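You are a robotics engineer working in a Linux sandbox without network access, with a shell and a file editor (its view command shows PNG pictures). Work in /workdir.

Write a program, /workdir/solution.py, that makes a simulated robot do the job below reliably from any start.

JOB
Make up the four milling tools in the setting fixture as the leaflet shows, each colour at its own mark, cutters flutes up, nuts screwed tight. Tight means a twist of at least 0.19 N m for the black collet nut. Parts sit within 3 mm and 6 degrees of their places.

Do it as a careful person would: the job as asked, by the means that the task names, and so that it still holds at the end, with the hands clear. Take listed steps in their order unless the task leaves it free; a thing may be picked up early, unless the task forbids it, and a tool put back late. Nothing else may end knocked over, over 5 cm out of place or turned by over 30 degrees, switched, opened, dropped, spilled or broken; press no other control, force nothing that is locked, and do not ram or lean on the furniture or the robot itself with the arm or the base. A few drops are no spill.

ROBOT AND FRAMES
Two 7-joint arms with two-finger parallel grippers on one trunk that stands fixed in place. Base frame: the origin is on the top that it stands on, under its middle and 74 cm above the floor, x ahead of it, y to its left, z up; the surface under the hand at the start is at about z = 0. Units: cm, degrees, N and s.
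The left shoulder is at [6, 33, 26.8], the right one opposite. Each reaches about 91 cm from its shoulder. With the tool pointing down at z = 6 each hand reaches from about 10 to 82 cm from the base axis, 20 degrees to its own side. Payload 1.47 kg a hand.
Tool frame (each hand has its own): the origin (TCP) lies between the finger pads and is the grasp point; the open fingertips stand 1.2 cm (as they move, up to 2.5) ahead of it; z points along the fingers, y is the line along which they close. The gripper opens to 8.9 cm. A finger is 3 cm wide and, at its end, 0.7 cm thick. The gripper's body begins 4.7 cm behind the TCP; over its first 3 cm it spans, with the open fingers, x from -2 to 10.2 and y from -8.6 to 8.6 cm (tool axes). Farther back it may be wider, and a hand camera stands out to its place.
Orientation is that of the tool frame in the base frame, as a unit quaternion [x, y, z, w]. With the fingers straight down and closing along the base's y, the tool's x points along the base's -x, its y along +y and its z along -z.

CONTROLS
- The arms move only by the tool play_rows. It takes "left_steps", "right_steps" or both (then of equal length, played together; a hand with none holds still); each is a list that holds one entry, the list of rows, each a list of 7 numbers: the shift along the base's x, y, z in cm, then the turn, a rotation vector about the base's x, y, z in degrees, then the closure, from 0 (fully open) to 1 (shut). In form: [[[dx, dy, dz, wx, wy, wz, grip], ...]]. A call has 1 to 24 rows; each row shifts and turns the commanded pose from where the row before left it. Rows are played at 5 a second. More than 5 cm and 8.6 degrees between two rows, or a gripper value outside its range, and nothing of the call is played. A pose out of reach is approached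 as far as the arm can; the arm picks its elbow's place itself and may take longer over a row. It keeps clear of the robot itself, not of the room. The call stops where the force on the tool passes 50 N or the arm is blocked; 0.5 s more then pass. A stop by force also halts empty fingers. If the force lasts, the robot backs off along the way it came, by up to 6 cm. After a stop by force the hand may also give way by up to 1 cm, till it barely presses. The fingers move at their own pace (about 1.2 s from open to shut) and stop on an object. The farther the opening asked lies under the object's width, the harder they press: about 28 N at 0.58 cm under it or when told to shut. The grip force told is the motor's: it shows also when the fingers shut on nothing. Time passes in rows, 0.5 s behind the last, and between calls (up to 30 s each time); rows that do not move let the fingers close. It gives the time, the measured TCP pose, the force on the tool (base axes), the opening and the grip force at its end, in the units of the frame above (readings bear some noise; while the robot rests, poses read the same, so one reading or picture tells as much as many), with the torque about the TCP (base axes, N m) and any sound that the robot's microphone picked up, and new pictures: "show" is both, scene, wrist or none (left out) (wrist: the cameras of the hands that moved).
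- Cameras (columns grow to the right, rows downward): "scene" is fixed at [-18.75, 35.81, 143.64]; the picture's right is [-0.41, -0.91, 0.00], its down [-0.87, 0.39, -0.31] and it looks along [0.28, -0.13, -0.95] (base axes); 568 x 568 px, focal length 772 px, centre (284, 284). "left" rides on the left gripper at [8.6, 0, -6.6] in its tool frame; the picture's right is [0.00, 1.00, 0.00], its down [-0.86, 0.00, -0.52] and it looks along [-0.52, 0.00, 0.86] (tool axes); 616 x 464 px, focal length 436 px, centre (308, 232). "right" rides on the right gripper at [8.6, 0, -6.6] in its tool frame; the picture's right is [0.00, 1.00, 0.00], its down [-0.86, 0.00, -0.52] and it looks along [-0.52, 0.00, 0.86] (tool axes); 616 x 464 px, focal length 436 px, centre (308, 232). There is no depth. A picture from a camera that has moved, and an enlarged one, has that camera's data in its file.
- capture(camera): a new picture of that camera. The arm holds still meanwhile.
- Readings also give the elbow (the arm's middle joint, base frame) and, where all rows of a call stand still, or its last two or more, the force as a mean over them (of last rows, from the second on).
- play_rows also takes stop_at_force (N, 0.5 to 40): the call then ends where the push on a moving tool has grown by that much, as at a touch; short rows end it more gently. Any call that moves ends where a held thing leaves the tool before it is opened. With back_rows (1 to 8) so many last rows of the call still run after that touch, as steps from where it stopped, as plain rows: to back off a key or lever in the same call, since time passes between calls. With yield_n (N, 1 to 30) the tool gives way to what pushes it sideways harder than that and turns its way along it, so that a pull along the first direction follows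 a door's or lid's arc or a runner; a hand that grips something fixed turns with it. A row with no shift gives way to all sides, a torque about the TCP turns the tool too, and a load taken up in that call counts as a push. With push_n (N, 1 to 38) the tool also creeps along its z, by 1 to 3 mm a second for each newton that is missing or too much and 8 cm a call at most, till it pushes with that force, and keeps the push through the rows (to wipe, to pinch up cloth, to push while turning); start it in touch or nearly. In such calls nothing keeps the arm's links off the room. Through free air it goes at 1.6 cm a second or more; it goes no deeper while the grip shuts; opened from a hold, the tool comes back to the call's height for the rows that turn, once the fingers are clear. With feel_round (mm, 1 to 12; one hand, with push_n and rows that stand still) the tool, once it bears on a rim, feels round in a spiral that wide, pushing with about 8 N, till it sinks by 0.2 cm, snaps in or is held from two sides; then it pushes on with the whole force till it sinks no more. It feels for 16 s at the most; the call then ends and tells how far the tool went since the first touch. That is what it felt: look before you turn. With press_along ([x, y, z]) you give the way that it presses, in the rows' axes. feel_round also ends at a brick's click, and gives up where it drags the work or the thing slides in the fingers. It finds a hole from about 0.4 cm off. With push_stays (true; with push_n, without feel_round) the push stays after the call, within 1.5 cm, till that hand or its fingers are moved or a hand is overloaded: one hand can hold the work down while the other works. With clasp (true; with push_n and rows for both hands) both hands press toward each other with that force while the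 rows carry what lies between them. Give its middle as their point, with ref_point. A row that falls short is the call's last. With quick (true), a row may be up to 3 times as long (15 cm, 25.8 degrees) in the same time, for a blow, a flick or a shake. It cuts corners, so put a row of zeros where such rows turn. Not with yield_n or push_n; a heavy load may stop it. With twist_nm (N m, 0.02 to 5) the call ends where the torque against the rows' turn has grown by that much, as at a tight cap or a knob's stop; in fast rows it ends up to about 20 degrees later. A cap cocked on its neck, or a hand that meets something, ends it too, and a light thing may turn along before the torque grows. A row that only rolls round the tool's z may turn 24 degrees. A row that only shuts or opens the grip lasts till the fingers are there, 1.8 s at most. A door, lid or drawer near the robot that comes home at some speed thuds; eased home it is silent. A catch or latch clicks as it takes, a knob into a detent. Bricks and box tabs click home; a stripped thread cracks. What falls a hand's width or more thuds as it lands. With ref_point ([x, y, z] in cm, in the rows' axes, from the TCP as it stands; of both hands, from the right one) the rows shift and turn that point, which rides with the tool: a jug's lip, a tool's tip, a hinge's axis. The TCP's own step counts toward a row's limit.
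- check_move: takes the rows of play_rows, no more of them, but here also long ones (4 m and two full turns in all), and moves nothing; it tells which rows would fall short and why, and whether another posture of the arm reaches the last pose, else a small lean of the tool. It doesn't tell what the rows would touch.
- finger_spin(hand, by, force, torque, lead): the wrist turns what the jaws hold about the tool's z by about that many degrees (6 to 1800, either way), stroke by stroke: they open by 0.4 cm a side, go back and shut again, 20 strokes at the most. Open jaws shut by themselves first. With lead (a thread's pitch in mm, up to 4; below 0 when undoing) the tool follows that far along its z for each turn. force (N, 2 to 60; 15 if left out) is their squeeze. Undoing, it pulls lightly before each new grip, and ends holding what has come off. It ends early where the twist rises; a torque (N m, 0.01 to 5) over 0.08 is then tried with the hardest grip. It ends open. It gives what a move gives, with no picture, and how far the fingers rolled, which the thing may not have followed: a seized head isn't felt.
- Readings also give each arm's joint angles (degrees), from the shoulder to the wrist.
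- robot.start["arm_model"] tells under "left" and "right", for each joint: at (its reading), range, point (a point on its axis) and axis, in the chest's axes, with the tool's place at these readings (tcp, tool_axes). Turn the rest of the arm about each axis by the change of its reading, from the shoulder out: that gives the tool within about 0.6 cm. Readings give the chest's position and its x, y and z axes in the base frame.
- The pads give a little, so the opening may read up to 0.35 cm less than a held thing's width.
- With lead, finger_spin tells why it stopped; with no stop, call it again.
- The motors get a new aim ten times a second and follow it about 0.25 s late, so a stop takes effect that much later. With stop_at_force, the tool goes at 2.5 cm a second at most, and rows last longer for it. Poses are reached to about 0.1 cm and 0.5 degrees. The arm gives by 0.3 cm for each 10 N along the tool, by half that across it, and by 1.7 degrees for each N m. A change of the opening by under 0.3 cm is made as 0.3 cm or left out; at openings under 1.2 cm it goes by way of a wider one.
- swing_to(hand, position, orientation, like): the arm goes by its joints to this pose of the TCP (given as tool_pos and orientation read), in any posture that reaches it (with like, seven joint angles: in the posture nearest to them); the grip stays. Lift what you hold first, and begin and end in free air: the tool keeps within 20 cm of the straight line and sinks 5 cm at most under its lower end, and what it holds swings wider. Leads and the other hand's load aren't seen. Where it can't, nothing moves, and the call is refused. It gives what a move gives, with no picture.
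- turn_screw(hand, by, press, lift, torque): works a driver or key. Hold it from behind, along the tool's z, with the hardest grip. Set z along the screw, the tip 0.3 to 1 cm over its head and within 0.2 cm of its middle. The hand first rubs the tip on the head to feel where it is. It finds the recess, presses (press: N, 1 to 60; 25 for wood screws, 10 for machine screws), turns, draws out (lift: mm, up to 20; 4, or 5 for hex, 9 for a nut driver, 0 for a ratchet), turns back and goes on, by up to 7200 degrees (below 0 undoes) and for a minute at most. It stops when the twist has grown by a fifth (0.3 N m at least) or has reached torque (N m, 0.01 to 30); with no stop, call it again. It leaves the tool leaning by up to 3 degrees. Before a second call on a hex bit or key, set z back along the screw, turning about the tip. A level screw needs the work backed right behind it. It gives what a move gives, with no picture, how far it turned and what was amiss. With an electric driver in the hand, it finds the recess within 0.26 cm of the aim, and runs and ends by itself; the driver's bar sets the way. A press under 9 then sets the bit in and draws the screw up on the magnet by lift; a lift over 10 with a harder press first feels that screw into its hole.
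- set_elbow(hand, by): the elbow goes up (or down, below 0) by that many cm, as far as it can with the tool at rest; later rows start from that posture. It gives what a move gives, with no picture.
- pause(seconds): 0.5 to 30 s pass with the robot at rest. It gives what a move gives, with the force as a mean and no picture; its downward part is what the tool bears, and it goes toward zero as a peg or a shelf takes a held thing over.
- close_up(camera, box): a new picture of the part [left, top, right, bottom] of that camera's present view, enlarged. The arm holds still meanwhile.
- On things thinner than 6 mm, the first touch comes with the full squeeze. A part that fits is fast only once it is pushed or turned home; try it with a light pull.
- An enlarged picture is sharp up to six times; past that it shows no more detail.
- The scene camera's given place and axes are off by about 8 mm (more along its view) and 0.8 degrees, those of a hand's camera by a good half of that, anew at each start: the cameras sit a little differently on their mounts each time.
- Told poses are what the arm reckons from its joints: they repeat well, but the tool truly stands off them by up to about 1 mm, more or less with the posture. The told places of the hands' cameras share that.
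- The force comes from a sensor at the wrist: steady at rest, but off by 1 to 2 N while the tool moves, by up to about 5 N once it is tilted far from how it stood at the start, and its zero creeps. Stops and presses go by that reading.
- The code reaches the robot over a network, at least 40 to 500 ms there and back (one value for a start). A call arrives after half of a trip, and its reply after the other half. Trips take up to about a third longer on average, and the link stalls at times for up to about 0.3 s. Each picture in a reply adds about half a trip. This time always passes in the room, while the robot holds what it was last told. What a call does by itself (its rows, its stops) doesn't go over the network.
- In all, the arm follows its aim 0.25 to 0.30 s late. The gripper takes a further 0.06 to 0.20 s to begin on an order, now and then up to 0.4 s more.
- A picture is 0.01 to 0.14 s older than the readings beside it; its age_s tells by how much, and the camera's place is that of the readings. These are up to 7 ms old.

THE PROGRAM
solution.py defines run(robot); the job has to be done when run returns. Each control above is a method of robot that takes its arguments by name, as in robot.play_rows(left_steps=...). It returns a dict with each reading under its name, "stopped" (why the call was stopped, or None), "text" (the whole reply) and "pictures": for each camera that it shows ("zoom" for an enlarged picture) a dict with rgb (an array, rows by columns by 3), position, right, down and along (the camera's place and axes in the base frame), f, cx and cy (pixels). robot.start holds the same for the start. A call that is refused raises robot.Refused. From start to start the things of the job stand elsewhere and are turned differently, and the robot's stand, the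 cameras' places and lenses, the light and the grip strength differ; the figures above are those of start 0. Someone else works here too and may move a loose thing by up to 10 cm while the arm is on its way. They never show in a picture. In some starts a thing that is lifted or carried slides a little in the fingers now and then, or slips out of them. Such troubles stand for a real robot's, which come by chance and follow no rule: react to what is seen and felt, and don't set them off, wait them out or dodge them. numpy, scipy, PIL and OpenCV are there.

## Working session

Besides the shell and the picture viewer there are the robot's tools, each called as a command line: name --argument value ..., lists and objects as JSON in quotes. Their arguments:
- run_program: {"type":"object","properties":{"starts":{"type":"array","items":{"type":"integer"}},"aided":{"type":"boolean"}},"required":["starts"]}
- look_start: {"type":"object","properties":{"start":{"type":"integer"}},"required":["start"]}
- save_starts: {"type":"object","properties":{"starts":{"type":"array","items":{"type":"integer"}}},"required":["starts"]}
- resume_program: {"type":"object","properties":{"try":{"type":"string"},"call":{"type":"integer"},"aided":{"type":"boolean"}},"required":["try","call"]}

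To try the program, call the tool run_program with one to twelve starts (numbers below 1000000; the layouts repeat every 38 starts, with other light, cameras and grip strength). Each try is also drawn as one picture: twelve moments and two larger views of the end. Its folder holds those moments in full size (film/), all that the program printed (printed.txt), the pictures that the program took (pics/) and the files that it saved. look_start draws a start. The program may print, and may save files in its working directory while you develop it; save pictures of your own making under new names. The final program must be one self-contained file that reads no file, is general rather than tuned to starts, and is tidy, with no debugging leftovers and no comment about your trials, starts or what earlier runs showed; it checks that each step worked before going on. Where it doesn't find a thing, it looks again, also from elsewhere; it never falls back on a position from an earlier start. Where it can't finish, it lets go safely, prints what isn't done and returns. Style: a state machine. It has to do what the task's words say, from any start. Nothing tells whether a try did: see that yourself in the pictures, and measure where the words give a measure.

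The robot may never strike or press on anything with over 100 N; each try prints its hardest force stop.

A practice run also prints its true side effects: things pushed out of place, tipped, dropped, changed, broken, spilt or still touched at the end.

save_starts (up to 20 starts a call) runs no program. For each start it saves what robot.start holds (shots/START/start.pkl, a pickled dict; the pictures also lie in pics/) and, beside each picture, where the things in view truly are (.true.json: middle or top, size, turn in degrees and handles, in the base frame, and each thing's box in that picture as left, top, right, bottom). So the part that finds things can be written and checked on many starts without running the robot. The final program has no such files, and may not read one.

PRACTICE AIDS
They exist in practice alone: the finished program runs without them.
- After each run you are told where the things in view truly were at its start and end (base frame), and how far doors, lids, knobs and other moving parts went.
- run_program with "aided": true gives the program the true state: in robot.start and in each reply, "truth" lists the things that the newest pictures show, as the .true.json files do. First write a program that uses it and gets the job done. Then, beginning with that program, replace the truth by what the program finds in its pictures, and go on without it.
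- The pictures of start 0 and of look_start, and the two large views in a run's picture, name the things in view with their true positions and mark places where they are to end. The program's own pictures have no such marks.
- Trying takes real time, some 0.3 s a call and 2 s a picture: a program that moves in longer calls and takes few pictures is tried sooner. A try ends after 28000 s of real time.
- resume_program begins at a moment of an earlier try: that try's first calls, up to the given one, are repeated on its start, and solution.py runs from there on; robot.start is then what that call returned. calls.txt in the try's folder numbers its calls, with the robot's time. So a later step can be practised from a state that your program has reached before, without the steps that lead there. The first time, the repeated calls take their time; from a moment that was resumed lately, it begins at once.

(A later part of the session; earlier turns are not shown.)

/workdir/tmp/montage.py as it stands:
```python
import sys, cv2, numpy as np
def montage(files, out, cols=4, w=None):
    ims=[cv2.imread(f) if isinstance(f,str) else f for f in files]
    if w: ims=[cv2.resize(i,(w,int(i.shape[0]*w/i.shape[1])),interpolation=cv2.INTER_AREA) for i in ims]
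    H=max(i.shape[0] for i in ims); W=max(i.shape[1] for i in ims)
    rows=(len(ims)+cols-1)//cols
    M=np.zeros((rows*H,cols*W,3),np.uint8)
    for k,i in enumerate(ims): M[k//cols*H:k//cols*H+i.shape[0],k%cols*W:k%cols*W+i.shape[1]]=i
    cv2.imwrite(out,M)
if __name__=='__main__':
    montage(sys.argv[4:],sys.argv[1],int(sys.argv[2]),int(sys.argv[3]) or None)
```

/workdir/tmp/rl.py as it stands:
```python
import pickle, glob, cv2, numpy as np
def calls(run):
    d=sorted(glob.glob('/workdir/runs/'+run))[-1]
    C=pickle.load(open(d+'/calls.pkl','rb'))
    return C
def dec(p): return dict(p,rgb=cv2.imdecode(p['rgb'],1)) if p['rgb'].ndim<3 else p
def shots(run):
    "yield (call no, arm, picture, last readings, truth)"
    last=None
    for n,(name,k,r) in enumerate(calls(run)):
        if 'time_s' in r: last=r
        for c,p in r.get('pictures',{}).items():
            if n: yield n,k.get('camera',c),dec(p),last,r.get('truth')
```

```bash
cd /workdir; cat src/40_bench.py src/50_stock.py
```

```text
# ---------------------------------------------------------------- fixture and leaflet

PLATE_TOP, STATION_PITCH, HOLE_RADIUS = 7.8, 9.0, 1.64
PLATE = ((-5.0, 4.0), (-18.5, 18.5))
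MARK = ((-4.78, -3.02), (-2.98, 2.98))
SHEET_WIDTH, SHEET_RUN, SHEET_HEIGHT, LEAFLET_DEPTH = 42.0, 18.4, 26.3, 19.3


@dataclass(frozen=True, eq=False)
class Frame:
    """A place and a heading on the bench."""
    origin: np.ndarray
    yaw: float

    def to_base(self, points):
        return np.asarray(points, float) @ turn([0, 0, self.yaw]).T + self.origin

    def to_local(self, points):
        return (np.asarray(points, float) - self.origin) @ turn([0, 0, self.yaw])

    def changed(self, x):
        return replace(self, origin=self.origin + x[:3], yaw=self.yaw + x[3])


def rectangle(xs, ys, z):
    """Points and tangents along the sides of a level rectangle."""
    sides = [([x, y, z], [0, 1, 0]) for x in xs for y in np.arange(ys[0] + 0.3, ys[1] - 0.2, 0.6)]
    sides += [([x, y, z], [1, 0, 0]) for y in ys for x in np.arange(xs[0] + 0.25, xs[1] - 0.2, 0.3)]
    return np.array(sides, float).transpose(1, 0, 2)


class Fixture(Frame):
    """Its origin is amid the four holes on the plate; y runs from blue to red, x away from the marks."""

    @staticmethod
    def offset(colour):
        return np.array([0.0, (1.5 - COLOURS.index(colour)) * STATION_PITCH, 0.0])

    @classmethod
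    def mark_offset(cls, colour):
        return cls.offset(colour) + [np.mean(MARK[0]), 0, 0]

    def hole(self, colour):
        return self.to_base(self.offset(colour))

    def edges(self, view, reach, parts=()):
        """The edges of plate, holes and marks in a view, where no part hides them."""
        spokes = direction(np.concatenate([np.arange(-48, 49, 6.0), np.arange(132, 229, 6.0)]))
        rims = [np.array([self.offset(c) + HOLE_RADIUS * spokes, np.cross(UP, spokes)]) for c in COLOURS]
        groups = {"pale": np.concatenate([rectangle(*PLATE, 0.0), *rims], axis=1)}
        for colour in COLOURS:
            groups[colour] = rectangle(*MARK, 0.04)
            groups[colour][0] += self.offset(colour)
        found = []
        for name, (points, tangents) in groups.items():
            points, drawn = self.to_base(points), view.blank()
            if name in COLOURS:
                view.fill(drawn, points, 1)
            seen = view.read("free", points) > 0
            for part in parts:
                seen &= ~part.hides(points, view.eye)
            if seen.any():
                tangents = tangents[seen] @ turn([0, 0, self.yaw]).T
                found.append(Edges(view, points[seen], tangents, drawn, view.mask(name), reach))
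        return found


def find_marks(view):
    """The fixture and the pixels of its marks, if the view shows two or more of them whole."""
    marks = []
    for colour in COLOURS:
        mask = cv2.morphologyEx(view.mask(colour), cv2.MORPH_CLOSE, np.ones((7, 7)))
        for contour in cv2.findContours(mask, cv2.RETR_EXTERNAL, cv2.CHAIN_APPROX_SIMPLE)[0]:
            if cv2.contourArea(contour) > 100:
                flat = np.array([view.on_level(p + 0.5, PLATE_TOP)[:2] for p in cv2.convexHull(contour)[:, 0]])
                centre, sides, _ = cv2.minAreaRect(flat.astype(np.float32))
                if abs(max(sides) - 5.9) < 0.55 and abs(min(sides) - 1.7) < 0.45:
                    marks.append((colour, np.append(centre, PLATE_TOP)))
    best = None, {}
    for (colour_a, a), (colour_b, b) in combinations(marks, 2):
        if colour_a != colour_b:
            yaw = heading(a - b) - 90
            fixture = Fixture(a - turn([0, 0, yaw]) @ Fixture.mark_offset(colour_a), yaw)
            fitting = {colour: view.project(place) for colour, place in marks
                       if flat_distance(place, fixture.to_base(Fixture.mark_offset(colour))) < 1.3}
            if len(fitting) > max(len(best[1]), 1):
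                best = fixture, fitting
    return best


def calibrate(camera, views, fixture):
    """Fits the camera's mount and the fixture's pose to views of the empty fixture.

    Gives the fixture as this arm reckons it, and the share of its edges that fit.
    """
    spread = np.array([0.6, 0.6, 0.6, 0.7, 0.7, 0.7, 3.0, 3.0, 0.001, 5.0])
    fixture = replace(fixture, origin=np.append(fixture.origin[:2], PLATE_TOP))

    def placed(x):
        for view in views:
            view.remount(x[:6])
        return fixture.changed(x[6:])

    def mark_misses(x):
        guess = placed(x)
        return np.ravel([view.project(guess.to_base(Fixture.mark_offset(colour))) - pixel
                         for view, colour, pixel in marks])

    def edge_misses(x):
        guess = placed(x)
        return np.concatenate([e.misses(guess.to_base(local)) for e, local in edges])

    marks = [(view, colour, pixel) for view in views for colour, pixel in find_marks(view)[1].items()]
    x = solve(mark_misses, np.zeros(10), spread, 12.0)
    for reach in (10, 6, 3, 3, 2, 1.5):
        guess = placed(x)
        edges = [(e, guess.to_local(e.points)) for view in views for e in guess.edges(view, reach)]
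        x = solve(edge_misses, x, spread, reach / 3)
    share = (abs(edge_misses(x)) < 1.0).sum() / max(sum(e.expected for e, _ in edges), 200)
    camera.mount, fixture = x[:6], placed(x)
    camera.gains = plate_balance(views, fixture)
    for view in views:
        view.refresh()
    return fixture, share


def plate_balance(views, fixture):
    """The colour gains that make the bare plate grey."""
    spots = fixture.to_base(box_points((2.2, 3.3), (-17, 17), (0, 0), 1.0))
    colours = np.vstack([sample(view.rgb, view.project(spots)[None])[0][view.read("free", spots) > 0] for view in views])
    colours = colours[(colours.max(axis=1) < 235) & (colours.min(axis=1) > 40)].astype(np.float32)
    if len(colours) < 20:
        return np.ones(3, np.float32)
    return np.clip(np.median(colours.mean(axis=1, keepdims=True) / colours, axis=0), 0.85, 1.15)


def find_leaflet(views, fixture):
    """The leaflet, which faces the fixture from behind: origin amid its front edge, x toward its back."""
    slope = unit(np.array([SHEET_RUN, 0, SHEET_HEIGHT]))
    half, length = SHEET_WIDTH / 2, np.hypot(SHEET_RUN, SHEET_HEIGHT)
    border = [(np.array([0, y, 0]), slope) for y in np.linspace(2 - half, half - 2, 16)]
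    border += [(slope * up + [0, side * half, 0], np.array([0, -side, 0]))
               for side in (-1, 1) for up in np.linspace(2, length - 2, 9)]
    border, inward = np.array(border).transpose(1, 0, 2)

    def contrast(origins, yaw, gap):
        total = 0.0
        inner, outer = (origins[:, None] + Frame(np.zeros(3), yaw).to_base(border + way * gap * inward) for way in (1, -1))
        for view in views:
            total += (view.read("pale", inner) * (view.read("free", outer) - view.read("pale", outer))
                      - 0.5 * view.read("brown", inner)).sum(axis=1)
        return total / len(border)

    places = fixture.to_base([(x, y, -PLATE_TOP) for x in np.arange(3, 36, 1.5) for y in np.arange(-24, 25, 2.0)])
    scores = {yaw: contrast(places, yaw, 1.6) for yaw in fixture.yaw + np.arange(-24, 25, 4.0)}
    yaw = max(scores, key=lambda key: scores[key].max())
    x = np.append(places[scores[yaw].argmax()][:2], yaw)
    for gap in (1.0, 0.4):
        x, score = climb(lambda x: contrast(np.array([[x[0], x[1], 0]]), x[2], gap)[0], x, (gap, gap, 2 * gap), 2)
    return Frame(np.array([x[0], x[1], 0.0]), x[2]), score


# ---------------------------------------------------------------- what stands on the bench

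ARM_BASES = np.array([[6.0, 33.0, 0.0], [6.0, -33.0, 0.0]])
POLE = np.zeros(3)
SURE = {"holder": 0.35, "collet": 0.35, "cutter": 0.15, "nut": 0.45}


def circle(centre, radius, z):
    count = int(4 * radius) + 6
    return np.array([centre[0], centre[1], z]) + radius * direction(np.arange(count) * 360 / count)


def cloud(part):
    """Points all over the part's surface."""
    shape = part.shape
    heights = np.append(np.arange(0.5, shape.length, 1.5), shape.length - 0.3)
    return part.rings([*shape.profile[-1:], *zip(heights, shape.radius_at(heights))], 10).reshape(-1, 3)


class Bench:
    """What is believed to stand where."""

    def __init__(self):
        self.fixture = self.leaflet = None
        self.loose = []                             # parts that wait for their turn
        self.fitted = {}                            # (kind, station's colour) -> part
        self.racks = {kind: [] for kind in KINDS}   # patches of the stand and the blocks

    def furniture(self):
        """Clouds of points for the feet of the robot, the fixture and the leaflet."""
        clouds = [circle(base, 6.5, 2.0) for base in ARM_BASES] + [circle(POLE, 5.2, 4.0)]
        if self.fixture:
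            clouds.append(self.fixture.to_base(box_points(*PLATE, (0, 0), 1.8)[::2]))
        if self.leaflet:
            run, across, _ = box_points((0, SHEET_RUN), (-SHEET_WIDTH / 2, SHEET_WIDTH / 2), (0, 0), 1.8)[::2].T
            clouds.append(self.leaflet.to_base(np.column_stack([run, across, run * SHEET_HEIGHT / SHEET_RUN])))
        return clouds

    def obstacles(self, but=()):
        parts = [cloud(part) for part in (*self.loose, *self.fitted.values()) if part not in but]
        return np.vstack(self.furniture() + parts + sum(self.racks.values(), []))

    def stack(self, colour):
        return [self.fitted[kind, colour] for kind in KINDS if (kind, colour) in self.fitted]

    def open_ground(self, place):
        """Whether a loose part could stand there."""
        if not (-12 < place[0] < 80 and abs(place[1]) < 88) or flat_distance(place, POLE) < 6.5:
            return False
        x, y, _ = self.leaflet.to_local(place)
        under_leaflet = 1 < x < SHEET_RUN and abs(y) < SHEET_WIDTH / 2 - 1
        return not under_leaflet and all(flat_distance(place, base) > 7 for base in ARM_BASES)

    def unexplained(self, views, kind):
        """The views without what is known not to be a loose part of that kind."""
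        bodies = self.furniture() + [cloud(part) for part in self.fitted.values()]
        bodies += [cloud(part) for part in self.loose if part.kind != kind]
        return [view.without(bodies) for view in views]

    def take_stock(self, views, kind):
        """Finds the parts of a kind that stand ready, and forgets those that the views show to be gone."""
        views = self.unexplained(views, kind)
        wanted = [colour for colour in COLOURS if (kind, colour) not in self.fitted]
        for colour, count in [("black", len(wanted))] if kind == "nut" else [(colour, 1) for colour in wanted]:
            known = [part for part in self.loose if (part.kind, part.colour) == (kind, colour)]
            scored = [pair for pair in find_stored(views, kind, colour, self.open_ground) if pair[0] > SURE[kind]]
            scored += [(SURE[kind], part) for part in known if evidence(views, part)[0] >= 0]
            self.loose = [part for part in self.loose if part not in known]
            self.loose += [part for _, part in distinct(scored, 3.0)[:count]]
        if kind == "holder":
            self.loose = [find_slot(views, part)[0] if part.kind == kind and part.slot is None else part
                          for part in self.loose]
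        self.mark_racks(kind)

    def mark_racks(self, kind):
        radii = {"holder": (3.2, 5.4), "collet": (2.0, 3.3), "cutter": (1.6, 3.3), "nut": ()}[kind]
        self.racks[kind] = [circle(part.foot, radius, part.shape.rack)
                            for part in self.loose if part.kind == kind for radius in radii]

    def update(self, old, new):
        self.loose = [new if part is old else part for part in self.loose]
        return new
```

```bash
cd /workdir; cat src/60_arm.py src/70_plan.py
```

```text
# ---------------------------------------------------------------- the arms

HIGH = 38.0             # a height of the TCP that clears everything on the bench
TRAVEL_GAP = 2.2
MOST_ROLL = 158.0
STILL = [0.0] * 6


class Link:
    """The robot and its latest readings."""

    def __init__(self, robot):
        self.robot, self.latest = robot, robot.start


class Arm:
    """One arm. Its roll is the yaw of the tool counted from the direction in which the arm reaches out."""

    def __init__(self, link, name):
        self.link, self.name, self.side = link, name, 1 if name == "left" else -1
        self.base, other_base = ARM_BASES[::self.side]
        self.shoulder = self.base + link.latest["chest position"][2] * UP
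        self.posts = np.vstack([circle(self.base, 6.0, 99), circle(other_base, 8.0, 99), circle(POLE, 3.0, 99)])
        self.camera, self.opening = Camera(), FULL_OPENING
        self.fixture = None     # the fixture as this arm reckons it
        self.held = None        # the part in the fingers, in the tool frame

    def reading(self, name):
        return np.array(self.link.latest[f"{self.name}_{name}"], float)

    @property
    def pose(self):
        return Pose(self.reading("tool_pos"), Rotation.from_quat(self.reading("orientation")).as_matrix())

    @property
    def width(self):
        return float(self.reading("width"))

    @property
    def stopped(self):
        return self.link.latest["stopped"]

    def azimuth(self, place):
        return heading(place - self.base)

    def polar(self, pose=None):
        """Radius, azimuth, height, roll and pitch of a pose; by default of the present one."""
        roll = 0.0
        if pose is None:
            joints = self.reading("joint angles")
            pose, roll = self.pose, self.side * joints[6]
        (yaw, pitch), azimuth = yaw_and_pitch(pose.axes), self.azimuth(pose.position)
        return np.array([flat_distance(pose.position, self.base), azimuth, pose.position[2],
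                         roll + wrap(yaw - azimuth - roll), pitch])

    def from_polar(self, radius, azimuth, height, roll, pitch):
        return Pose(self.base + radius * direction(azimuth) + height * UP, tool_axes(azimuth + roll, pitch))

    def strain(self, pose):
        """A cost that grows toward the limits of reach and roll, and is infinite beyond them."""
        fingers = pose.axes[:, 2]
        back = pose.position - WRIST_BACK * fingers
        aside = unit(np.cross(fingers, direction(self.azimuth(back) + 90)))
        stretch = np.linalg.norm(back - WRIST_ASIDE * aside - self.shoulder)
        spare = min(stretch - WRIST_NEAREST, WRIST_FARTHEST - stretch)
        roll = angle_between(aside, pose.axes[:, 0])
        if spare < 0 or roll > MOST_ROLL:
            return np.inf
        reach = back - self.base
        along = np.clip((POLE - self.base)[:2] @ reach[:2] / (reach[:2] @ reach[:2]), 0, 1)
        by_pole = flat_distance(self.base + along * reach, POLE)
        return max(2.0 - spare, 0) ** 2 + 1.5 * (roll / MOST_ROLL) ** 6 + max(11 - by_pole, 0) ** 2 / 2

    def cost(self, pose, opening, obstacles):
        """The strain of a pose together with a cost for each part of the hand that comes close to something."""
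        strain = self.strain(pose)
        if strain == np.inf:
            return strain
        gaps = clearances(pose, hand_boxes(opening), np.vstack([obstacles, self.posts]))
        liked = np.where(np.arange(len(gaps)) < len(finger_boxes(opening)), 1.2, 3.0)
        return np.inf if gaps.min() < 0.1 else strain + 4 * (np.maximum(1 - gaps / liked, 0) ** 3).sum()

    def route(self, goal, obstacles, start=None, held=None):
        """Poses that lead up, round the shoulder and over the obstacles, and down to the goal."""
        first, last = self.polar(start), self.polar(goal)
        radius, azimuth, height, roll, pitch = last - first
        length = np.linalg.norm([radius, height, np.radians(azimuth) * max(first[0], last[0])])
        count = int(max(length / 4.6, np.hypot(azimuth + roll, pitch) / 8.2)) + 2
        way = [self.from_polar(*polar) for polar in np.linspace(first, last, count)]
        boxes, floor = hand_boxes(FULL_OPENING), min(first[2], last[2])
        if held:
            boxes = hand_boxes(held.shape.width) + [tuple(zip(cloud(held).min(axis=0), cloud(held).max(axis=0)))]
        for pose in way:
            while clearances(pose.no_lower_than(floor), boxes, obstacles).min() < TRAVEL_GAP:
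                floor += 0.5
        way = [pose.no_lower_than(floor) for pose in way]
        return way[int(floor <= first[2]):len(way) - int(floor <= last[2])] + [goal]

    def steps(self, poses):
        """Shift and turn from each pose to the next, beginning at the present one."""
        return [np.concatenate([b.position - a.position, turn_vector(b.axes @ a.axes.T)])
                for a, b in zip([self.pose, *poses], poses)]

    def arguments(self, rows):
        closure = 1 - self.opening / FULL_OPENING
        return {f"{self.name}_steps": [[[*map(float, row), float(closure)] for row in rows]]}

    def can_follow(self, poses):
        try:
            return "fall short" not in self.link.robot.check_move(**self.arguments(self.steps(poses)))["text"]
        except self.link.robot.Refused:
            return False

    def play(self, rows, look=False, **options):
        """Plays the rows till one is stopped. With look it gives a view from where they end."""
        rows = list(rows) + [STILL] * (2 if look else 0)
        while rows:
            now, rows = rows[:24], rows[24:]
            show = "wrist" if look and not rows else "none"
            self.link.latest = self.link.robot.play_rows(**self.arguments(now), show=show, **options)
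            if self.stopped:
                return None
        if look:
            return View(self.link.latest["pictures"][self.name], self.camera, self.reading("tool_pos"), self.width)
        return None

    def follow(self, poses, stride=4.8, **options):
        rows = []
        for step in self.steps(poses):
            count = int(max(np.linalg.norm(step[:3]) / stride, np.linalg.norm(step[3:]) / 8.5)) + 1
            rows += [step / count] * count
        return self.play(rows, **options)

    def go(self, *poses, **options):
        """Follows the poses and makes sure of the arrival, with the held part."""
        view = self.follow(poses, **options)
        reason = self.stopped
        self.check_hold()
        miss = self.steps(poses[-1:])[0]
        if reason or np.linalg.norm(miss[:3]) > 0.7 or np.linalg.norm(miss[3:]) > 3:
            raise Trouble(f"the {self.name} hand did not get there: {reason or 'out of reach'}")
        return view

    def check_hold(self):
        if self.held and self.stopped:
            self.play([STILL] * 2)
        if self.held and self.width < 0.6 * self.held.shape.width:
            part, self.held = self.held, None
            raise PartLost(f"the {part} has left the fingers")

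    def grip(self, opening, look=False):
        self.opening = opening
        return self.play([STILL], look=look)

    def roll_by(self, angle, pace=23.5, **options):
        """Turns the upright tool about its own axis; gives the angle through which it went."""
        count, before = int(abs(angle) / pace) + 1, self.polar()[3]
        self.play([[0, 0, 0, 0, 0, angle / count]] * count, **options)
        return self.polar()[3] - before

    def lift_elbow(self):
        """Lifts the elbow back over the arm when it has drifted to one side."""
        aside = (self.reading("elbow") - self.base) @ direction(self.polar()[1] + 90)
        print(" elbow", round(aside, 1))  # DEV
        if abs(aside) > 5:
            self.link.latest = self.link.robot.set_elbow(hand=self.name, by=15)
            print(" elbow", round((self.reading("elbow") - self.base) @ direction(self.polar()[1] + 90), 1))  # DEV

    def parking(self):
        return self.from_polar(38.0, 50.0 * self.side, HIGH, -20.0 * self.side, 0.0)


def vantage(target, distance, yaw, pitch=0.0):
    """The pose from which the hand's camera looks at the target."""
    axes = tool_axes(yaw, pitch)
    return Pose(target - axes @ (CAMERA_PLACE + distance * CAMERA_AXES[:, 2]), axes)


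# ---------------------------------------------------------------- planning a transfer

THREAD_DEPTH, THREAD_PITCH = 0.45, 0.15
HOVER = 1.3             # of a held part's foot over the entry


@dataclass(frozen=True, eq=False)
class Plan:
    """Which arm takes a part, and how its hand is turned where it takes it and where it fits it."""
    arm: Arm
    pitch: float
    take_yaw: float
    fit_yaw: float


def ready_opening(part):
    return part.shape.width + 2.0


def grasp_pose(part, yaw, pitch):
    """The pose in which the ends of the pads hold an upright part; pitched, they reach no lower."""
    axes, lead, slant = tool_axes(yaw, pitch), fingertip_lead(part.shape.width), np.radians(abs(pitch))
    pinch = part.at(part.shape.grip - lead + 0.8 * np.cos(slant) + 1.5 * np.sin(slant))
    return Pose(pinch - (lead - 0.8) * axes[:, 2], axes)


def rise_over(part):
    """How far the hand rises from its grasp till the fingertips are well over the part."""
    return part.shape.length - part.shape.grip + fingertip_lead(part.shape.width) + 2.8


def lift_out(part):
    """How far a part is lifted to be free of its stand or block."""
    return part.shape.rack - part.shape.stored + 1.5


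def seat(fixture, part, colour):
    """The part as it lies when it has been put in at that colour's station; a nut then rests on the thread."""
    hole = fixture.hole(colour)
    height = part.shape.seated - PLATE_TOP + (THREAD_DEPTH if part.kind == "nut" else 0.0)
    return upright(part.kind, part.colour, hole, hole[2] + height)


def plunge(seated):
    """How far the hand goes down from hovering to seating."""
    return seated.shape.entry + HOVER - seated.foot[2]


def plans(arms, bench, part, colour, busy):
    """The ways to take the part to its station, the best first."""
    obstacles, opening = bench.obstacles(but=(part, *bench.stack(colour))), ready_opening(part)
    yaws = np.arange(0.0, 360.0, 15.0)
    take_yaws = yaws + (heading(part.slot) if part.kind == "holder" else 0.0)
    fit_yaws = yaws + bench.fixture.yaw + 90
    found = []
    for pitch in (0, -10, 10, -20, 20, -30, 30, 40):
        if len(found) > 5 and sorted(cost for cost, _ in found)[5] < 0.1 * abs(pitch):
            break
        for arm in arms:
            def costs(placed, angles, rise):
                poses = [grasp_pose(placed, yaw, pitch) for yaw in angles]
                return (np.array([arm.cost(pose, opening, obstacles) + arm.strain(pose.raised(rise)) / 2 for pose in poses]),
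                        wrap(angles - arm.azimuth(placed.foot)))

            seated = seat(arm.fixture, part, colour)
            take, take_rolls = costs(part, take_yaws, max(rise_over(part), lift_out(part)))
            if take.min() == np.inf:
                continue
            fit, fit_rolls = costs(seated, fit_yaws, plunge(seated) + 2)
            fit += 0.8 * np.maximum(np.cos(np.radians(fit_yaws - bench.fixture.yaw)), 0)     # the mark would lie behind it
            total = take[:, None] + fit + abs(take_rolls[:, None] - fit_rolls) / 300 + 0.1 * abs(pitch) + (arm is not busy)
            if part.kind == "holder":
                total += np.where((yaws[:, None] - yaws) % 180 == 0, abs(wrap(yaws, 180)) / 60, np.inf)
            for row in np.argsort(total.min(axis=1))[:4]:
                if total[row].min() < np.inf:
                    found.append((total[row].min(), Plan(arm, pitch, take_yaws[row], fit_yaws[total[row].argmin()])))
    return [plan for _, plan in sorted(found, key=lambda pair: pair[0])]


def rehearsal(plan, bench, part, colour):
    """A few poses along the whole way of the plan, for the robot to check."""
    def thinned(poses):
        return [poses[i] for i in sorted({*np.linspace(0, max(len(poses) - 2, 0), 9).astype(int), len(poses) - 1})]

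    arm, seated = plan.arm, seat(plan.arm.fixture, part, colour)
    take, fit = grasp_pose(part, plan.take_yaw, plan.pitch), grasp_pose(seated, plan.fit_yaw, plan.pitch)
    there = arm.route(take.raised(rise_over(part)), bench.obstacles())
    across = arm.route(fit.raised(plunge(seated)), bench.obstacles(but=(part,)), take, take.to_tool(part))
    return [*thinned(there), take, *thinned(across), fit]


def bring(pose, held, goal):
    """The pose next to the given one in which the held part lies as the goal does."""
    part = pose.to_base(held)
    rotation = turn_onto(part.axis, goal.axis)
    if goal.slot is not None:
        rotation = turn(UP * wrap(heading(goal.slot) - heading(rotation @ part.slot), 180)) @ rotation
    return pose.moved(goal.foot - part.foot, rotation, part.foot)


def free_sweep(arm, bench, colour):
    """The cost and the widest range of roll in which this arm can turn the nut of that station."""
    nut = seat(arm.fixture, bench.fitted["nut", colour], colour)
    obstacles, rolls = bench.obstacles(but=bench.stack(colour)), np.arange(-140.0, 141.0, 10.0)
    poses = [grasp_pose(nut, arm.azimuth(nut.foot) + roll, 0.0).raised(-THREAD_DEPTH) for roll in rolls]
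    boxes, tall = hand_boxes(nut.shape.width + 1), np.vstack([arm.posts, *bench.furniture()])
    free = [clearances(pose, boxes, obstacles).min() > 0.4 and clearances(pose, boxes, tall).min() > 2.5 for pose in poses]
    spans = [(low, high) for low, high in combinations(range(len(rolls)), 2) if all(free[low:high + 1])]
    low, high = max(spans, key=lambda span: span[1] - span[0], default=(0, 0))
    middle = poses[(low + high) // 2]
    cost = arm.strain(middle) + arm.strain(middle.raised(8.0)) + (30 / (high - low) if high - low > 5 else np.inf)
    return cost, rolls[low], rolls[high]
```

```bash
cd /workdir; cat src/80_job.py; cat tmp/build.sh; cat tmp/dev.py
```

```text
# ---------------------------------------------------------------- the state machine

TIGHT = 0.28            # the twist that a nut has to bear; the job asks for 0.19
MOST_TROUBLES = 6       # with one part


class State(Enum):
    SURVEY = auto()
    CHOOSE = auto()
    SEARCH = auto()
    APPROACH = auto()
    GRASP = auto()
    CARRY = auto()
    INSERT = auto()
    RELEASE = auto()
    SCREW = auto()
    RECOVER = auto()
    FINISH = auto()
    DONE = auto()


class Job:
    """Each state is the method of that name; it gives the next state."""

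    def __init__(self, robot):
        link = Link(robot)
        self.arms = [Arm(link, "left"), Arm(link, "right")]
        self.arm = self.arms[0]         # the one at work; the other is parked
        self.bench = Bench()
        self.tight, self.troubles = set(), {}
        self.kind = self.colour = None  # the step at hand
        self.part = self.plan = self.view = self.last_seen = None

    # ------------------------------------------------------------ moving and looking

    def travel(self, goal, **options):
        return self.arm.go(*self.arm.route(goal, self.bench.obstacles(), held=self.arm.held), **options)

    def use(self, arm):
        if arm is not self.arm:
            self.travel(self.arm.parking())
            self.arm = arm

    def look_around(self, target, distance, rolls, pitch=0.0):
        """Views of the target from those sides that the arm at work can get to."""
        arm, views = self.arm, []
        arm.opening = FULL_OPENING
        for roll in sorted(rolls, reverse=bool(arm.polar()[3] > 0)):
            pose = vantage(target, distance, arm.azimuth(target) + roll, pitch)
            if arm.cost(pose, FULL_OPENING, self.bench.obstacles()) < 2:
                views.append(self.travel(pose, look=True))
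        return views

    def find_fixture(self):
        for x, y in product((33.0, 48.0), (0.0, 25.0, -15.0)):
            fixture, _ = find_marks(self.travel(Pose(np.array([x, y, HIGH]), tool_axes(0.0, 12.0)), look=True))
            if fixture:
                return fixture
        raise Trouble("the fixture was not found")

    def calibrate_arm(self, views):
        arm, fixture = self.arm, self.bench.fixture
        for distance in (21.0, 26.0):
            views = views + self.look_around(fixture.origin, distance, (-110, 0, 110))
            arm.fixture, share = calibrate(arm.camera, views, fixture)
            print(" calibration", arm.name, arm.fixture, share, arm.camera.mount.round(2), arm.camera.gains.round(2))  # DEV
            if share > 0.5:
                return
        raise Trouble(f"the {arm.name} camera does not show the fixture clearly")

    def locate(self, views, reach):
        """Takes the true place of the part at hand from close views."""
        part = self.part
        agreement, guess = overlap(views[-1], part, reach)
        found, share = fit_part(views, guess, (0.5, 0.5, 0.04, 0.3, 0.3, 0.01), floor=part.shape.rack)
        print(" locate", part, agreement, share, (found.foot - part.foot).round(2), round(found.tilt, 1))  # DEV
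        if agreement is None or agreement < 0.4 or share < 0.35:
            self.bench.loose.remove(part)
            raise PartLost(f"the {part} is no longer where it was")
        if part.kind == "holder":
            found, _ = find_slot(views, found)
        self.part = self.bench.update(part, found)

    def goal(self):
        goal = seat(self.arm.fixture, self.part, self.colour)
        return replace(goal, slot=direction(self.arm.fixture.yaw + 90)) if self.kind == "holder" else goal

    def candidates(self):
        return [part for part in self.bench.loose if part.kind == self.kind and part.colour in (self.colour, "black")]

    # ------------------------------------------------------------ the states

    def survey(self):
        """Finds fixture, leaflet and parts, and calibrates both cameras."""
        for self.arm in sorted(self.arms, key=lambda arm: -arm.side * arm.pose.position[1]):
            self.arm.go(self.arm.pose.no_lower_than(HIGH))
            self.travel(self.arm.parking())
        bench, views, far = self.bench, [], {}
        bench.fixture = self.find_fixture()
        for arm in self.arms:
            self.use(arm)
            far[arm] = [self.travel(vantage(bench.fixture.origin, 40.0, 0.0, 10.0), look=True)]
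            side = np.array([34.0, bench.fixture.origin[1] + 35.0 * arm.side, 0.0])
            views += far[arm] + self.look_around(side, 48.0, (-120, -40, 40, 120))
        bench.leaflet, _ = find_leaflet(views, bench.fixture)
        for arm in reversed(self.arms):
            self.use(arm)
            self.calibrate_arm(far[arm])
        for view in views:
            view.refresh()
        bench.fixture = self.arm.fixture
        bench.leaflet, _ = find_leaflet(views, bench.fixture)
        for kind in KINDS:
            bench.take_stock(views, kind)
        return State.CHOOSE

    def choose(self):
        """Takes up the next step of the leaflet that is still open."""
        fitted = self.bench.fitted
        for self.kind, self.colour in product(KINDS, COLOURS):
            step = self.kind, self.colour
            if self.troubles.get(step, 0) >= MOST_TROUBLES or len(self.bench.stack(self.colour)) < KINDS.index(self.kind):
                continue
            if step not in fitted:
                return State.APPROACH if self.candidates() else State.SEARCH
            if self.kind == "nut" and self.colour not in self.tight:
                return State.SCREW
        return State.FINISH

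    def search(self):
        """Looks for the part, first where it was last and then all over the bench."""
        spots = [np.array([x, self.bench.fixture.origin[1] + y, 0.0]) for x in (22, 46) for y in (-45, -20, 20, 45)]
        if self.last_seen is not None:
            spots = sorted([self.last_seen * [1, 1, 0], *spots], key=lambda spot: flat_distance(spot, self.last_seen))
        for spot in spots:
            self.use(min(self.arms, key=lambda arm: abs(flat_distance(spot, arm.base) - 36) - 10 * (arm is self.arm)))
            self.bench.take_stock(self.look_around(spot, 40.0, (-80, 0, 80)), self.kind)
            if self.candidates():
                return State.APPROACH
        self.troubles[self.kind, self.colour] = MOST_TROUBLES
        raise Trouble("the part is nowhere to be seen")

    def approach(self):
        """Plans the transfer, goes over the part and looks at it."""
        hole = self.bench.fixture.hole(self.colour)
        self.part = min(self.candidates(), key=lambda part: flat_distance(part.foot, hole))
        self.last_seen = self.part.middle
        for self.plan in plans(self.arms, self.bench, self.part, self.colour, self.arm)[:30]:
            self.use(self.plan.arm)
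            self.arm.lift_elbow()
            if self.arm.can_follow(rehearsal(self.plan, self.bench, self.part, self.colour)):
                break
        else:
            raise Trouble(f"no hand can take the {self.part} to its place")
        print(" plan", self.part, self.part.foot.round(2), self.arm.name, self.plan.pitch, self.plan.take_yaw, self.plan.fit_yaw)  # DEV
        self.arm.opening = ready_opening(self.part)
        over = grasp_pose(self.part, self.plan.take_yaw, self.plan.pitch).raised(rise_over(self.part))
        self.view = self.travel(over, look=True)
        self.locate([self.view], 2.0)
        return State.GRASP

    def grasp(self):
        arm, plan = self.arm, self.plan
        pose = grasp_pose(self.part, plan.take_yaw, plan.pitch)
        arm.go(pose.raised(rise_over(self.part) - 2.0))
        self.locate([self.view, arm.go(pose, stride=0.5, stop_at_force=8, look=True)], 0.5)
        arm.go(grasp_pose(self.part, plan.take_yaw, plan.pitch))
        self.view = arm.grip(0.0, look=True)
        if self.view is None or abs(arm.width - self.part.shape.width) > 0.35:
            raise Trouble(f"the fingers did not close on the {self.part}")
        arm.held = self.view.pose.to_tool(self.part)
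        self.bench.loose.remove(self.part)
        arm.go(arm.pose.raised(lift_out(self.part)), stride=1.2)
        return State.CARRY

    def carry(self):
        goal = self.goal()
        pose = bring(grasp_pose(goal, self.plan.fit_yaw, self.plan.pitch), self.arm.held, goal)
        self.view = self.travel(pose.raised(plunge(goal)), look=True)
        return State.INSERT

    def insert(self):
        arm, goal = self.arm, self.goal()

        def lower(height):
            arm.follow([bring(arm.pose, arm.held, goal).raised(height)], stride=0.4, stop_at_force=6)
            return proud()

        def proud():
            arm.check_hold()
            return arm.pose.to_base(arm.held).foot[2] - goal.foot[2]

        lower(plunge(goal) - HOVER + 0.6)
        lower(plunge(goal) - HOVER + 0.3)
        if lower(-0.3) > 0.25 and lower(-0.3) > 0.25:
            arm.play([STILL] * 3, push_n=6, feel_round=4, press_along=[0, 0, -1])
            lower(-0.3)
        print(" proud", proud())  # DEV
        if proud() > 0.25:
            raise Trouble(f"the {self.part} does not go home")
        return State.RELEASE

    def release(self):
        arm, goal = self.arm, self.goal()
        arm.held = None
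        arm.grip(ready_opening(goal))
        self.bench.fitted[self.kind, self.colour] = goal
        top = max(part.at(part.shape.length)[2] for part in self.bench.stack(self.colour))
        self.view = arm.go(arm.pose.no_lower_than(top + 5.5), stride=2.0, look=True)
        return State.CHOOSE

    def screw(self):
        """Turns the nut on, stroke by stroke, till it bears the twist."""
        sweeps = {arm: free_sweep(arm, self.bench, self.colour) for arm in self.arms}
        self.use(min(self.arms, key=lambda arm: sweeps[arm][0] + (arm is not self.arm)))
        arm, (_, low, high) = self.arm, sweeps[self.arm]
        nut, turned = seat(arm.fixture, self.bench.fitted["nut", self.colour], self.colour), 0.0

        def on_nut(roll):
            sunk = min(turned / 360 * THREAD_PITCH, THREAD_DEPTH)
            return grasp_pose(nut, arm.azimuth(nut.foot) + roll, 0.0).raised(-sunk)

        def take_hold(roll):
            """Grips the nut anew at that roll; gives the twist that the wrist reads unloaded."""
            arm.grip(nut.shape.width + 1.0)
            arm.roll_by(roll - arm.polar()[3])
            arm.go(on_nut(roll))
            zero = arm.reading("ft_torque")[2]
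            arm.grip(0.0)
            if abs(arm.width - nut.shape.width) > 0.35:
                raise Trouble("the fingers did not close on the nut")
            return zero

        def pull_tight():
            zero = take_hold(max(arm.polar()[3], low + 60))
            arm.roll_by(-36, pace=3.0, twist_nm=TIGHT, push_n=3)
            for _ in range(6):
                arm.roll_by(-4, pace=3.0)
                if arm.reading("ft_torque")[2] - zero >= TIGHT:
                    return True
            return False

        arm.opening = ready_opening(nut)
        self.travel(on_nut(high).raised(8.0))
        arm.go(on_nut(high), stride=0.5, stop_at_force=8)
        while True:
            take_hold(high)
            turned += max(-arm.roll_by(low - high, push_n=3, twist_nm=0.15), 200 if arm.stopped else 50)
            if arm.stopped and pull_tight():
                break
            if turned > 1800:
                raise Trouble("the nut turns without getting tight")
        print(" tight", round(turned), arm.reading("ft_torque")[2])  # DEV
        arm.grip(ready_opening(nut), look=True)
        self.view = arm.go(arm.pose.raised(9.0), stride=2.0, look=True)
        self.tight.add(self.colour)
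        return State.CHOOSE

    def recover(self):
        """Frees the hand after a step that went wrong."""
        arm = self.arm
        self.last_seen = arm.pose.position
        if arm.held:
            home = bring(grasp_pose(self.part, self.plan.take_yaw, self.plan.pitch), arm.held, replace(self.part, slot=None))
            self.travel(home.raised(lift_out(self.part)))
            arm.follow([home], stride=0.4, stop_at_force=6)
            arm.held = None
            self.bench.loose.append(self.part)
        arm.grip(min(arm.width + 2.0, FULL_OPENING), look=True)
        arm.go(arm.pose.no_lower_than(24.0), stride=2.0)
        return State.CHOOSE

    def finish(self):
        self.travel(self.arm.parking())
        return State.DONE

    def after(self, state, trouble):
        """The state that follows on a trouble."""
        print(f"{state.name.lower()}, {self.colour} {self.kind}: {trouble}")
        step = self.kind, self.colour
        self.troubles[step] = self.troubles.get(step, 0) + 1
        if state is State.FINISH:
            return State.DONE
        if state is State.SURVEY or self.troubles[step] > MOST_TROUBLES + 2:
            return State.FINISH
        return State.RECOVER

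    def report(self):
        undone = [f"{colour} {kind} not fitted" for kind, colour in product(KINDS, COLOURS)
                  if (kind, colour) not in self.bench.fitted]
        undone += [f"{colour} nut not tight" for colour in COLOURS if colour not in self.tight]
        print("Not done: " + ", ".join(undone) if undone else "All four tools are made up.")


def run(robot):
    job, state = Job(robot), State.SURVEY
    while state is not State.DONE:
        try:
            print(" STATE", state.name, job.kind, job.colour)  # DEV
            state = getattr(job, state.name.lower())()
        except (Trouble, robot.Refused) as trouble:
            state = job.after(state, trouble)
    job.report()
#!/bin/bash
# build.sh final | dev [extra patch files]
cd /workdir
if [ "$1" = final ]; then cat src/*.py | grep -v '# DEV$' > solution.py
else shift; cat src/*.py tmp/dev.py "$@" > solution.py; fi
python3 -m py_compile solution.py && wc -l solution.py; rm -rf __pycache__


# ---------------------------------------------------------------- DEV HARNESS
import pickle as _pickle, time as _time, builtins as _b, traceback as _tb
_LOG=open('log.txt','w')
def print(*a):
    _b.print(*a,file=_LOG,flush=True)
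_T0=[_time.time(),1400]
class _Spy:
    def __init__(s,r):
        s._r=r; s.Refused=r.Refused; s.start=r.start; s.calls=[]; s.truth={}; s._keep('start',{},r.start)
    def _keep(s,name,k,r):
        q=dict(r)
        q['pictures']={c:dict(p,rgb=cv2.imencode('.png',p['rgb'],[cv2.IMWRITE_PNG_COMPRESSION,1])[1]) for c,p in r.get('pictures',{}).items()}
        s.calls.append((name,k,q))
        if r.get('pictures'): s.truth=r.get('truth')
        j=globals().get('_JOB')
        if j:
            tp=lambda p:p and (p.kind,p.colour,p.foot,p.axis,p.slot)
            q['ctx']=dict(state=[f.name for f in _tb.extract_stack() if f.name.upper() in State.__members__ or f.name in('calibrate_arm','find_fixture')],kind=j.kind,colour=j.colour,arm=j.arm.name,part=tp(j.part),held=tp(j.arm.held),fitted={k:tp(p) for k,p in j.bench.fitted.items()},loose=[tp(p) for p in j.bench.loose])
    def __getattr__(s,name):
        def f(**k):
            if _time.time()-_T0[0]>_T0[1]: raise RuntimeError('DEV watchdog')
            try: r=getattr(s._r,name)(**k)
            except s.Refused as e:
                s.calls.append((name,k,{'refused':str(e)})); print('  #%d REFUSED'%(len(s.calls)-1),name,e); raise
            s._keep(name,k,r); n=len(s.calls)-1
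            g=lambda v:','.join('%g'%x for x in v)
            h=k.get('hand') or ('left' if 'left_steps' in k else 'right')
            if 'time_s' in r:
                ex=[l[:160] for l in r['text'].split('\n') if not l.startswith(('left_','right_','chest','time_s','head pan')) and 'allow' not in l and 'so far' not in l]
                print('  #%d'%n,name if name!='play_rows' else len(k[h+'_steps'][0]),h[0],r['time_s'],g(r[h+'_tool_pos']),'yp %.1f,%.1f'%yaw_and_pitch(Rotation.from_quat(r[h+'_orientation']).as_matrix()),'F',g(r[h+'_force']),'Tz',r[h+'_ft_torque'][2],'w',r[h+'_width'],r[h+'_gripper_force'],'j',g(np.round(r[h+'_joint angles'])),*ex)
            else: print('  #%d'%n,name,k.get('camera',''),r['text'][:200] if name=='check_move' else '')
            return r
        return f
_init=Job.__init__
def _init2(s,r): _init(s,r); globals()['_JOB']=s
Job.__init__=_init2
_after=Job.after
def _after2(s,state,trouble):
    r=_after(s,state,trouble)
    if 'truth' in _SPY.start:
        for t in _SPY.capture(camera='scene').get('truth',[]):
            if s.kind and t['name'].endswith(s.kind) and t['name'].split()[0] in (s.colour,'black'): print(' truth',t['name'],t['centre'],t['yaw'],t['tilt'])
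    return r
Job.after=_after2
_run=run
def run(robot):
    spy=_Spy(robot); t0=_T0[0]=_time.time(); c0=_time.process_time()
    globals()['_SPY']=spy
    try: _run(spy)
    except BaseException:
        print(_tb.format_exc()); raise
    finally:
        fr=lambda f:f and (f.origin,f.yaw)
        spy.calls[0][2]['cal']=dict({a.name:(a.camera.mount,a.camera.gains,fr(a.fixture)) for a in _JOB.arms},leaflet=fr(_JOB.bench.leaflet))
        _pickle.dump(spy.calls,open('calls.pkl','wb')); print('REAL %.0f CPU %.0f'%(_time.time()-t0,_time.process_time()-c0))
        for l in [l for l in open('log.txt') if not l.startswith(' ')][-6:]: _b.print(l[:160],end='')
```

```bash
cd /workdir; cat tmp/lib.py; cat tmp/lg.sh; cat tmp/t2.py; cat tmp/p_survey.py; ls shots | tr '\n' ' '; nproc; free -g; df -h /workdir | tail -1
```

```text
import glob as _g
for _f in sorted(_g.glob('/workdir/src/*.py')): exec(compile(open(_f).read(),_f,'exec'))
from rl import *
from montage import montage
import time
np.set_printoptions(suppress=True,linewidth=170,precision=2)
def tpart(t):
    n=t['name'].split(); k=n[-1]; c=n[0]
    if k not in KINDS: return None
    p=upright(k,c,t['centre'],t['centre'][2]-shape_of(k,c).length/2)
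    return replace(p,slot=direction(float(t['yaw'])))
def overlay(v,parts,scale=1,crop=None):
    im=cv2.resize(v.rgb[...,::-1],None,fx=scale,fy=scale,interpolation=cv2.INTER_CUBIC)
    for p in parts:
        for q in v.project(p.outline(v.eye)[0] if isinstance(p,Part) else p)*scale-.5: cv2.circle(im,tuple(np.round(np.clip(q,-999,9999)*8).astype(int)),5,(255,0,255),-1,cv2.LINE_AA,3)
    if crop: im=cv2.getRectSubPix(im,(crop,crop),tuple(float(a) for a in v.project(parts[0].middle)*scale))
    return im
def P(t): return t and Part(*t)
def views(run):
    "list of dict(n,name,view,ctx,truth parts,r)"
    C=calls(run); cal=C[0][2]['cal']; cams={}; out=[]
    for a in ('left','right'):
        cams[a]=Camera(); cams[a].mount,cams[a].gains=cal[a][:2]
    for n,(name,k,r) in enumerate(C):
        for c,p in r.get('pictures',{}).items():
            if n and c in cams and 'time_s' in r:
                x=dict(r['ctx'],n=n,r=r,cam=c,run=run,fixture=cal[c][2] and Fixture(*cal[c][2]),leaflet=cal['leaflet'] and Frame(*cal['leaflet']))
                x['view']=View(dec(p),cams[c],np.array(r[c+'_tool_pos']),r[c+'_width'])
                x['state']=x['state'][-1] if x['state'] else ''
                x['part']=P(x['part']); x['held']=P(x['held']); x['fitted']={k:P(v) for k,v in x['fitted'].items()}; x['loose']=[P(v) for v in x['loose']]
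                x['truth']=[p for p in map(tpart,r.get('truth') or []) if p]
                out.append(x)
    return out
def crop(v,point,half,size=240,mask=None,parts=(),text=''):
    c=v.project(point); h=half*v.scale_at(point); k=size/(2*h)
    M=np.array([[k,0,size/2-k*(c[0]-.5)-.5],[0,k,size/2-k*(c[1]-.5)-.5]])
    im=cv2.warpAffine(np.ascontiguousarray(v.rgb[...,::-1]),M,(size,size),flags=cv2.INTER_CUBIC)
    if mask:
        m=cv2.warpAffine(v.mask(mask),M,(size,size),flags=cv2.INTER_NEAREST)
        cv2.drawContours(im,cv2.findContours(m,cv2.RETR_LIST,cv2.CHAIN_APPROX_NONE)[0],-1,(255,255,0),1)
    for p in parts:
        for q in (v.project(p.outline(v.eye)[0])-c)*k+size/2-.5: cv2.circle(im,tuple(np.round(np.clip(q,-999,9999)*8).astype(int)),4,(255,0,255),-1,cv2.LINE_AA,3)
    cv2.putText(im,text,(2,12),0,.42,(0,0,0),3); cv2.putText(im,text,(2,12),0,.42,(255,255,255),1)
    return im
#!/bin/bash
# lg.sh run from-pattern nth count
f=$(ls -d /workdir/runs/$1 | tail -1)/log.txt
n=$(grep -n "$2" $f | sed -n "${3:-1}p" | cut -d: -f1)
sed -n "$((n-${5:-0})),$((n+${4:-30}))p" $f | sed 's/stopped in row \([0-9]*\) ([a-z]* hand): the force on the tool changed by as much.*/FORCE@\1/; s/stopped in row \([0-9]*\) ([a-z]* hand): the torque grew.*/TWIST@\1/' | sed "s# head pan, tilt: [[][-0-9., ]*[]]##" | if [ -z "$J" ]; then sed 's/ j [-0-9,]*//'; else cat; fi | cut -c1-${W:-260}
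from lib import *
import sys
ims=[];seen=set()
for run in sys.argv[1:]:
  for x in views(run):
    key=(run,x['kind'],x['colour'],x['state'])
    if x['state']=='carry' and key not in seen:
        seen.add(key); v=x['view']; p=v.pose.to_base(x['held'])
        q,s=fit_part([v],p,(.5,.5,.5,3,3,.01),basis=v.pose.axes)
        h=v.pose.to_tool(q); o='%s %s ov %.2f sh %.2f %s %s'%(x['n'],p,overlap(v,p,.1)[0],s,h.foot-x['held'].foot,np.degrees(h.axis-x['held'].axis)[:2].round(1))
        st=[f for (k,c),f in x['fitted'].items() if c==x['colour']]; show=[q]
        if st:
            st=[seat(x['fixture'],f,x['colour']) for f in st]; t=st[:2][-1]
            u,s=fit_part([v],t,(.3,.3,.01,.01,.01,.01),others=[q]+[f for f in st if f is not t],floor=PLATE_TOP); show.append(u)
            o+=' | target %.2f %s'%(s,(u.foot-t.foot)@v.pose.axes)
        print(o)
        if x['colour'] in('red','green'): ims.append(crop(v,p.at(p.shape.length*(.25 if p.kind!='holder' else .8)),3.6,460,None,show,str(x['n'])))
montage(ims,'m.jpg',4)
def _choose(s):
    for p in s.bench.loose: print(' loose',p,p.foot.round(2))
    return State.DONE
Job.choose=_choose
Job.report=lambda s:None
0 1 10 11 12 13 14 15 16 17 18 19 2 20 21 22 23 24 25 26 27 28 29 3 30 31 32 33 34 35 36 37 38 4 48 5 6 7 8 9 900001 900102 900203 900304 900405 900506 900607 900708 900809 900910 901011 901112 901213 901314 901415 901516 901617 901718 901819 901920 2
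               total        used        free      shared  buff/cache   available
Mem:               3           0           3           0           0           3
Swap:              0           0           0
/dev/vda        252G  2.4G   79G   3% /
```

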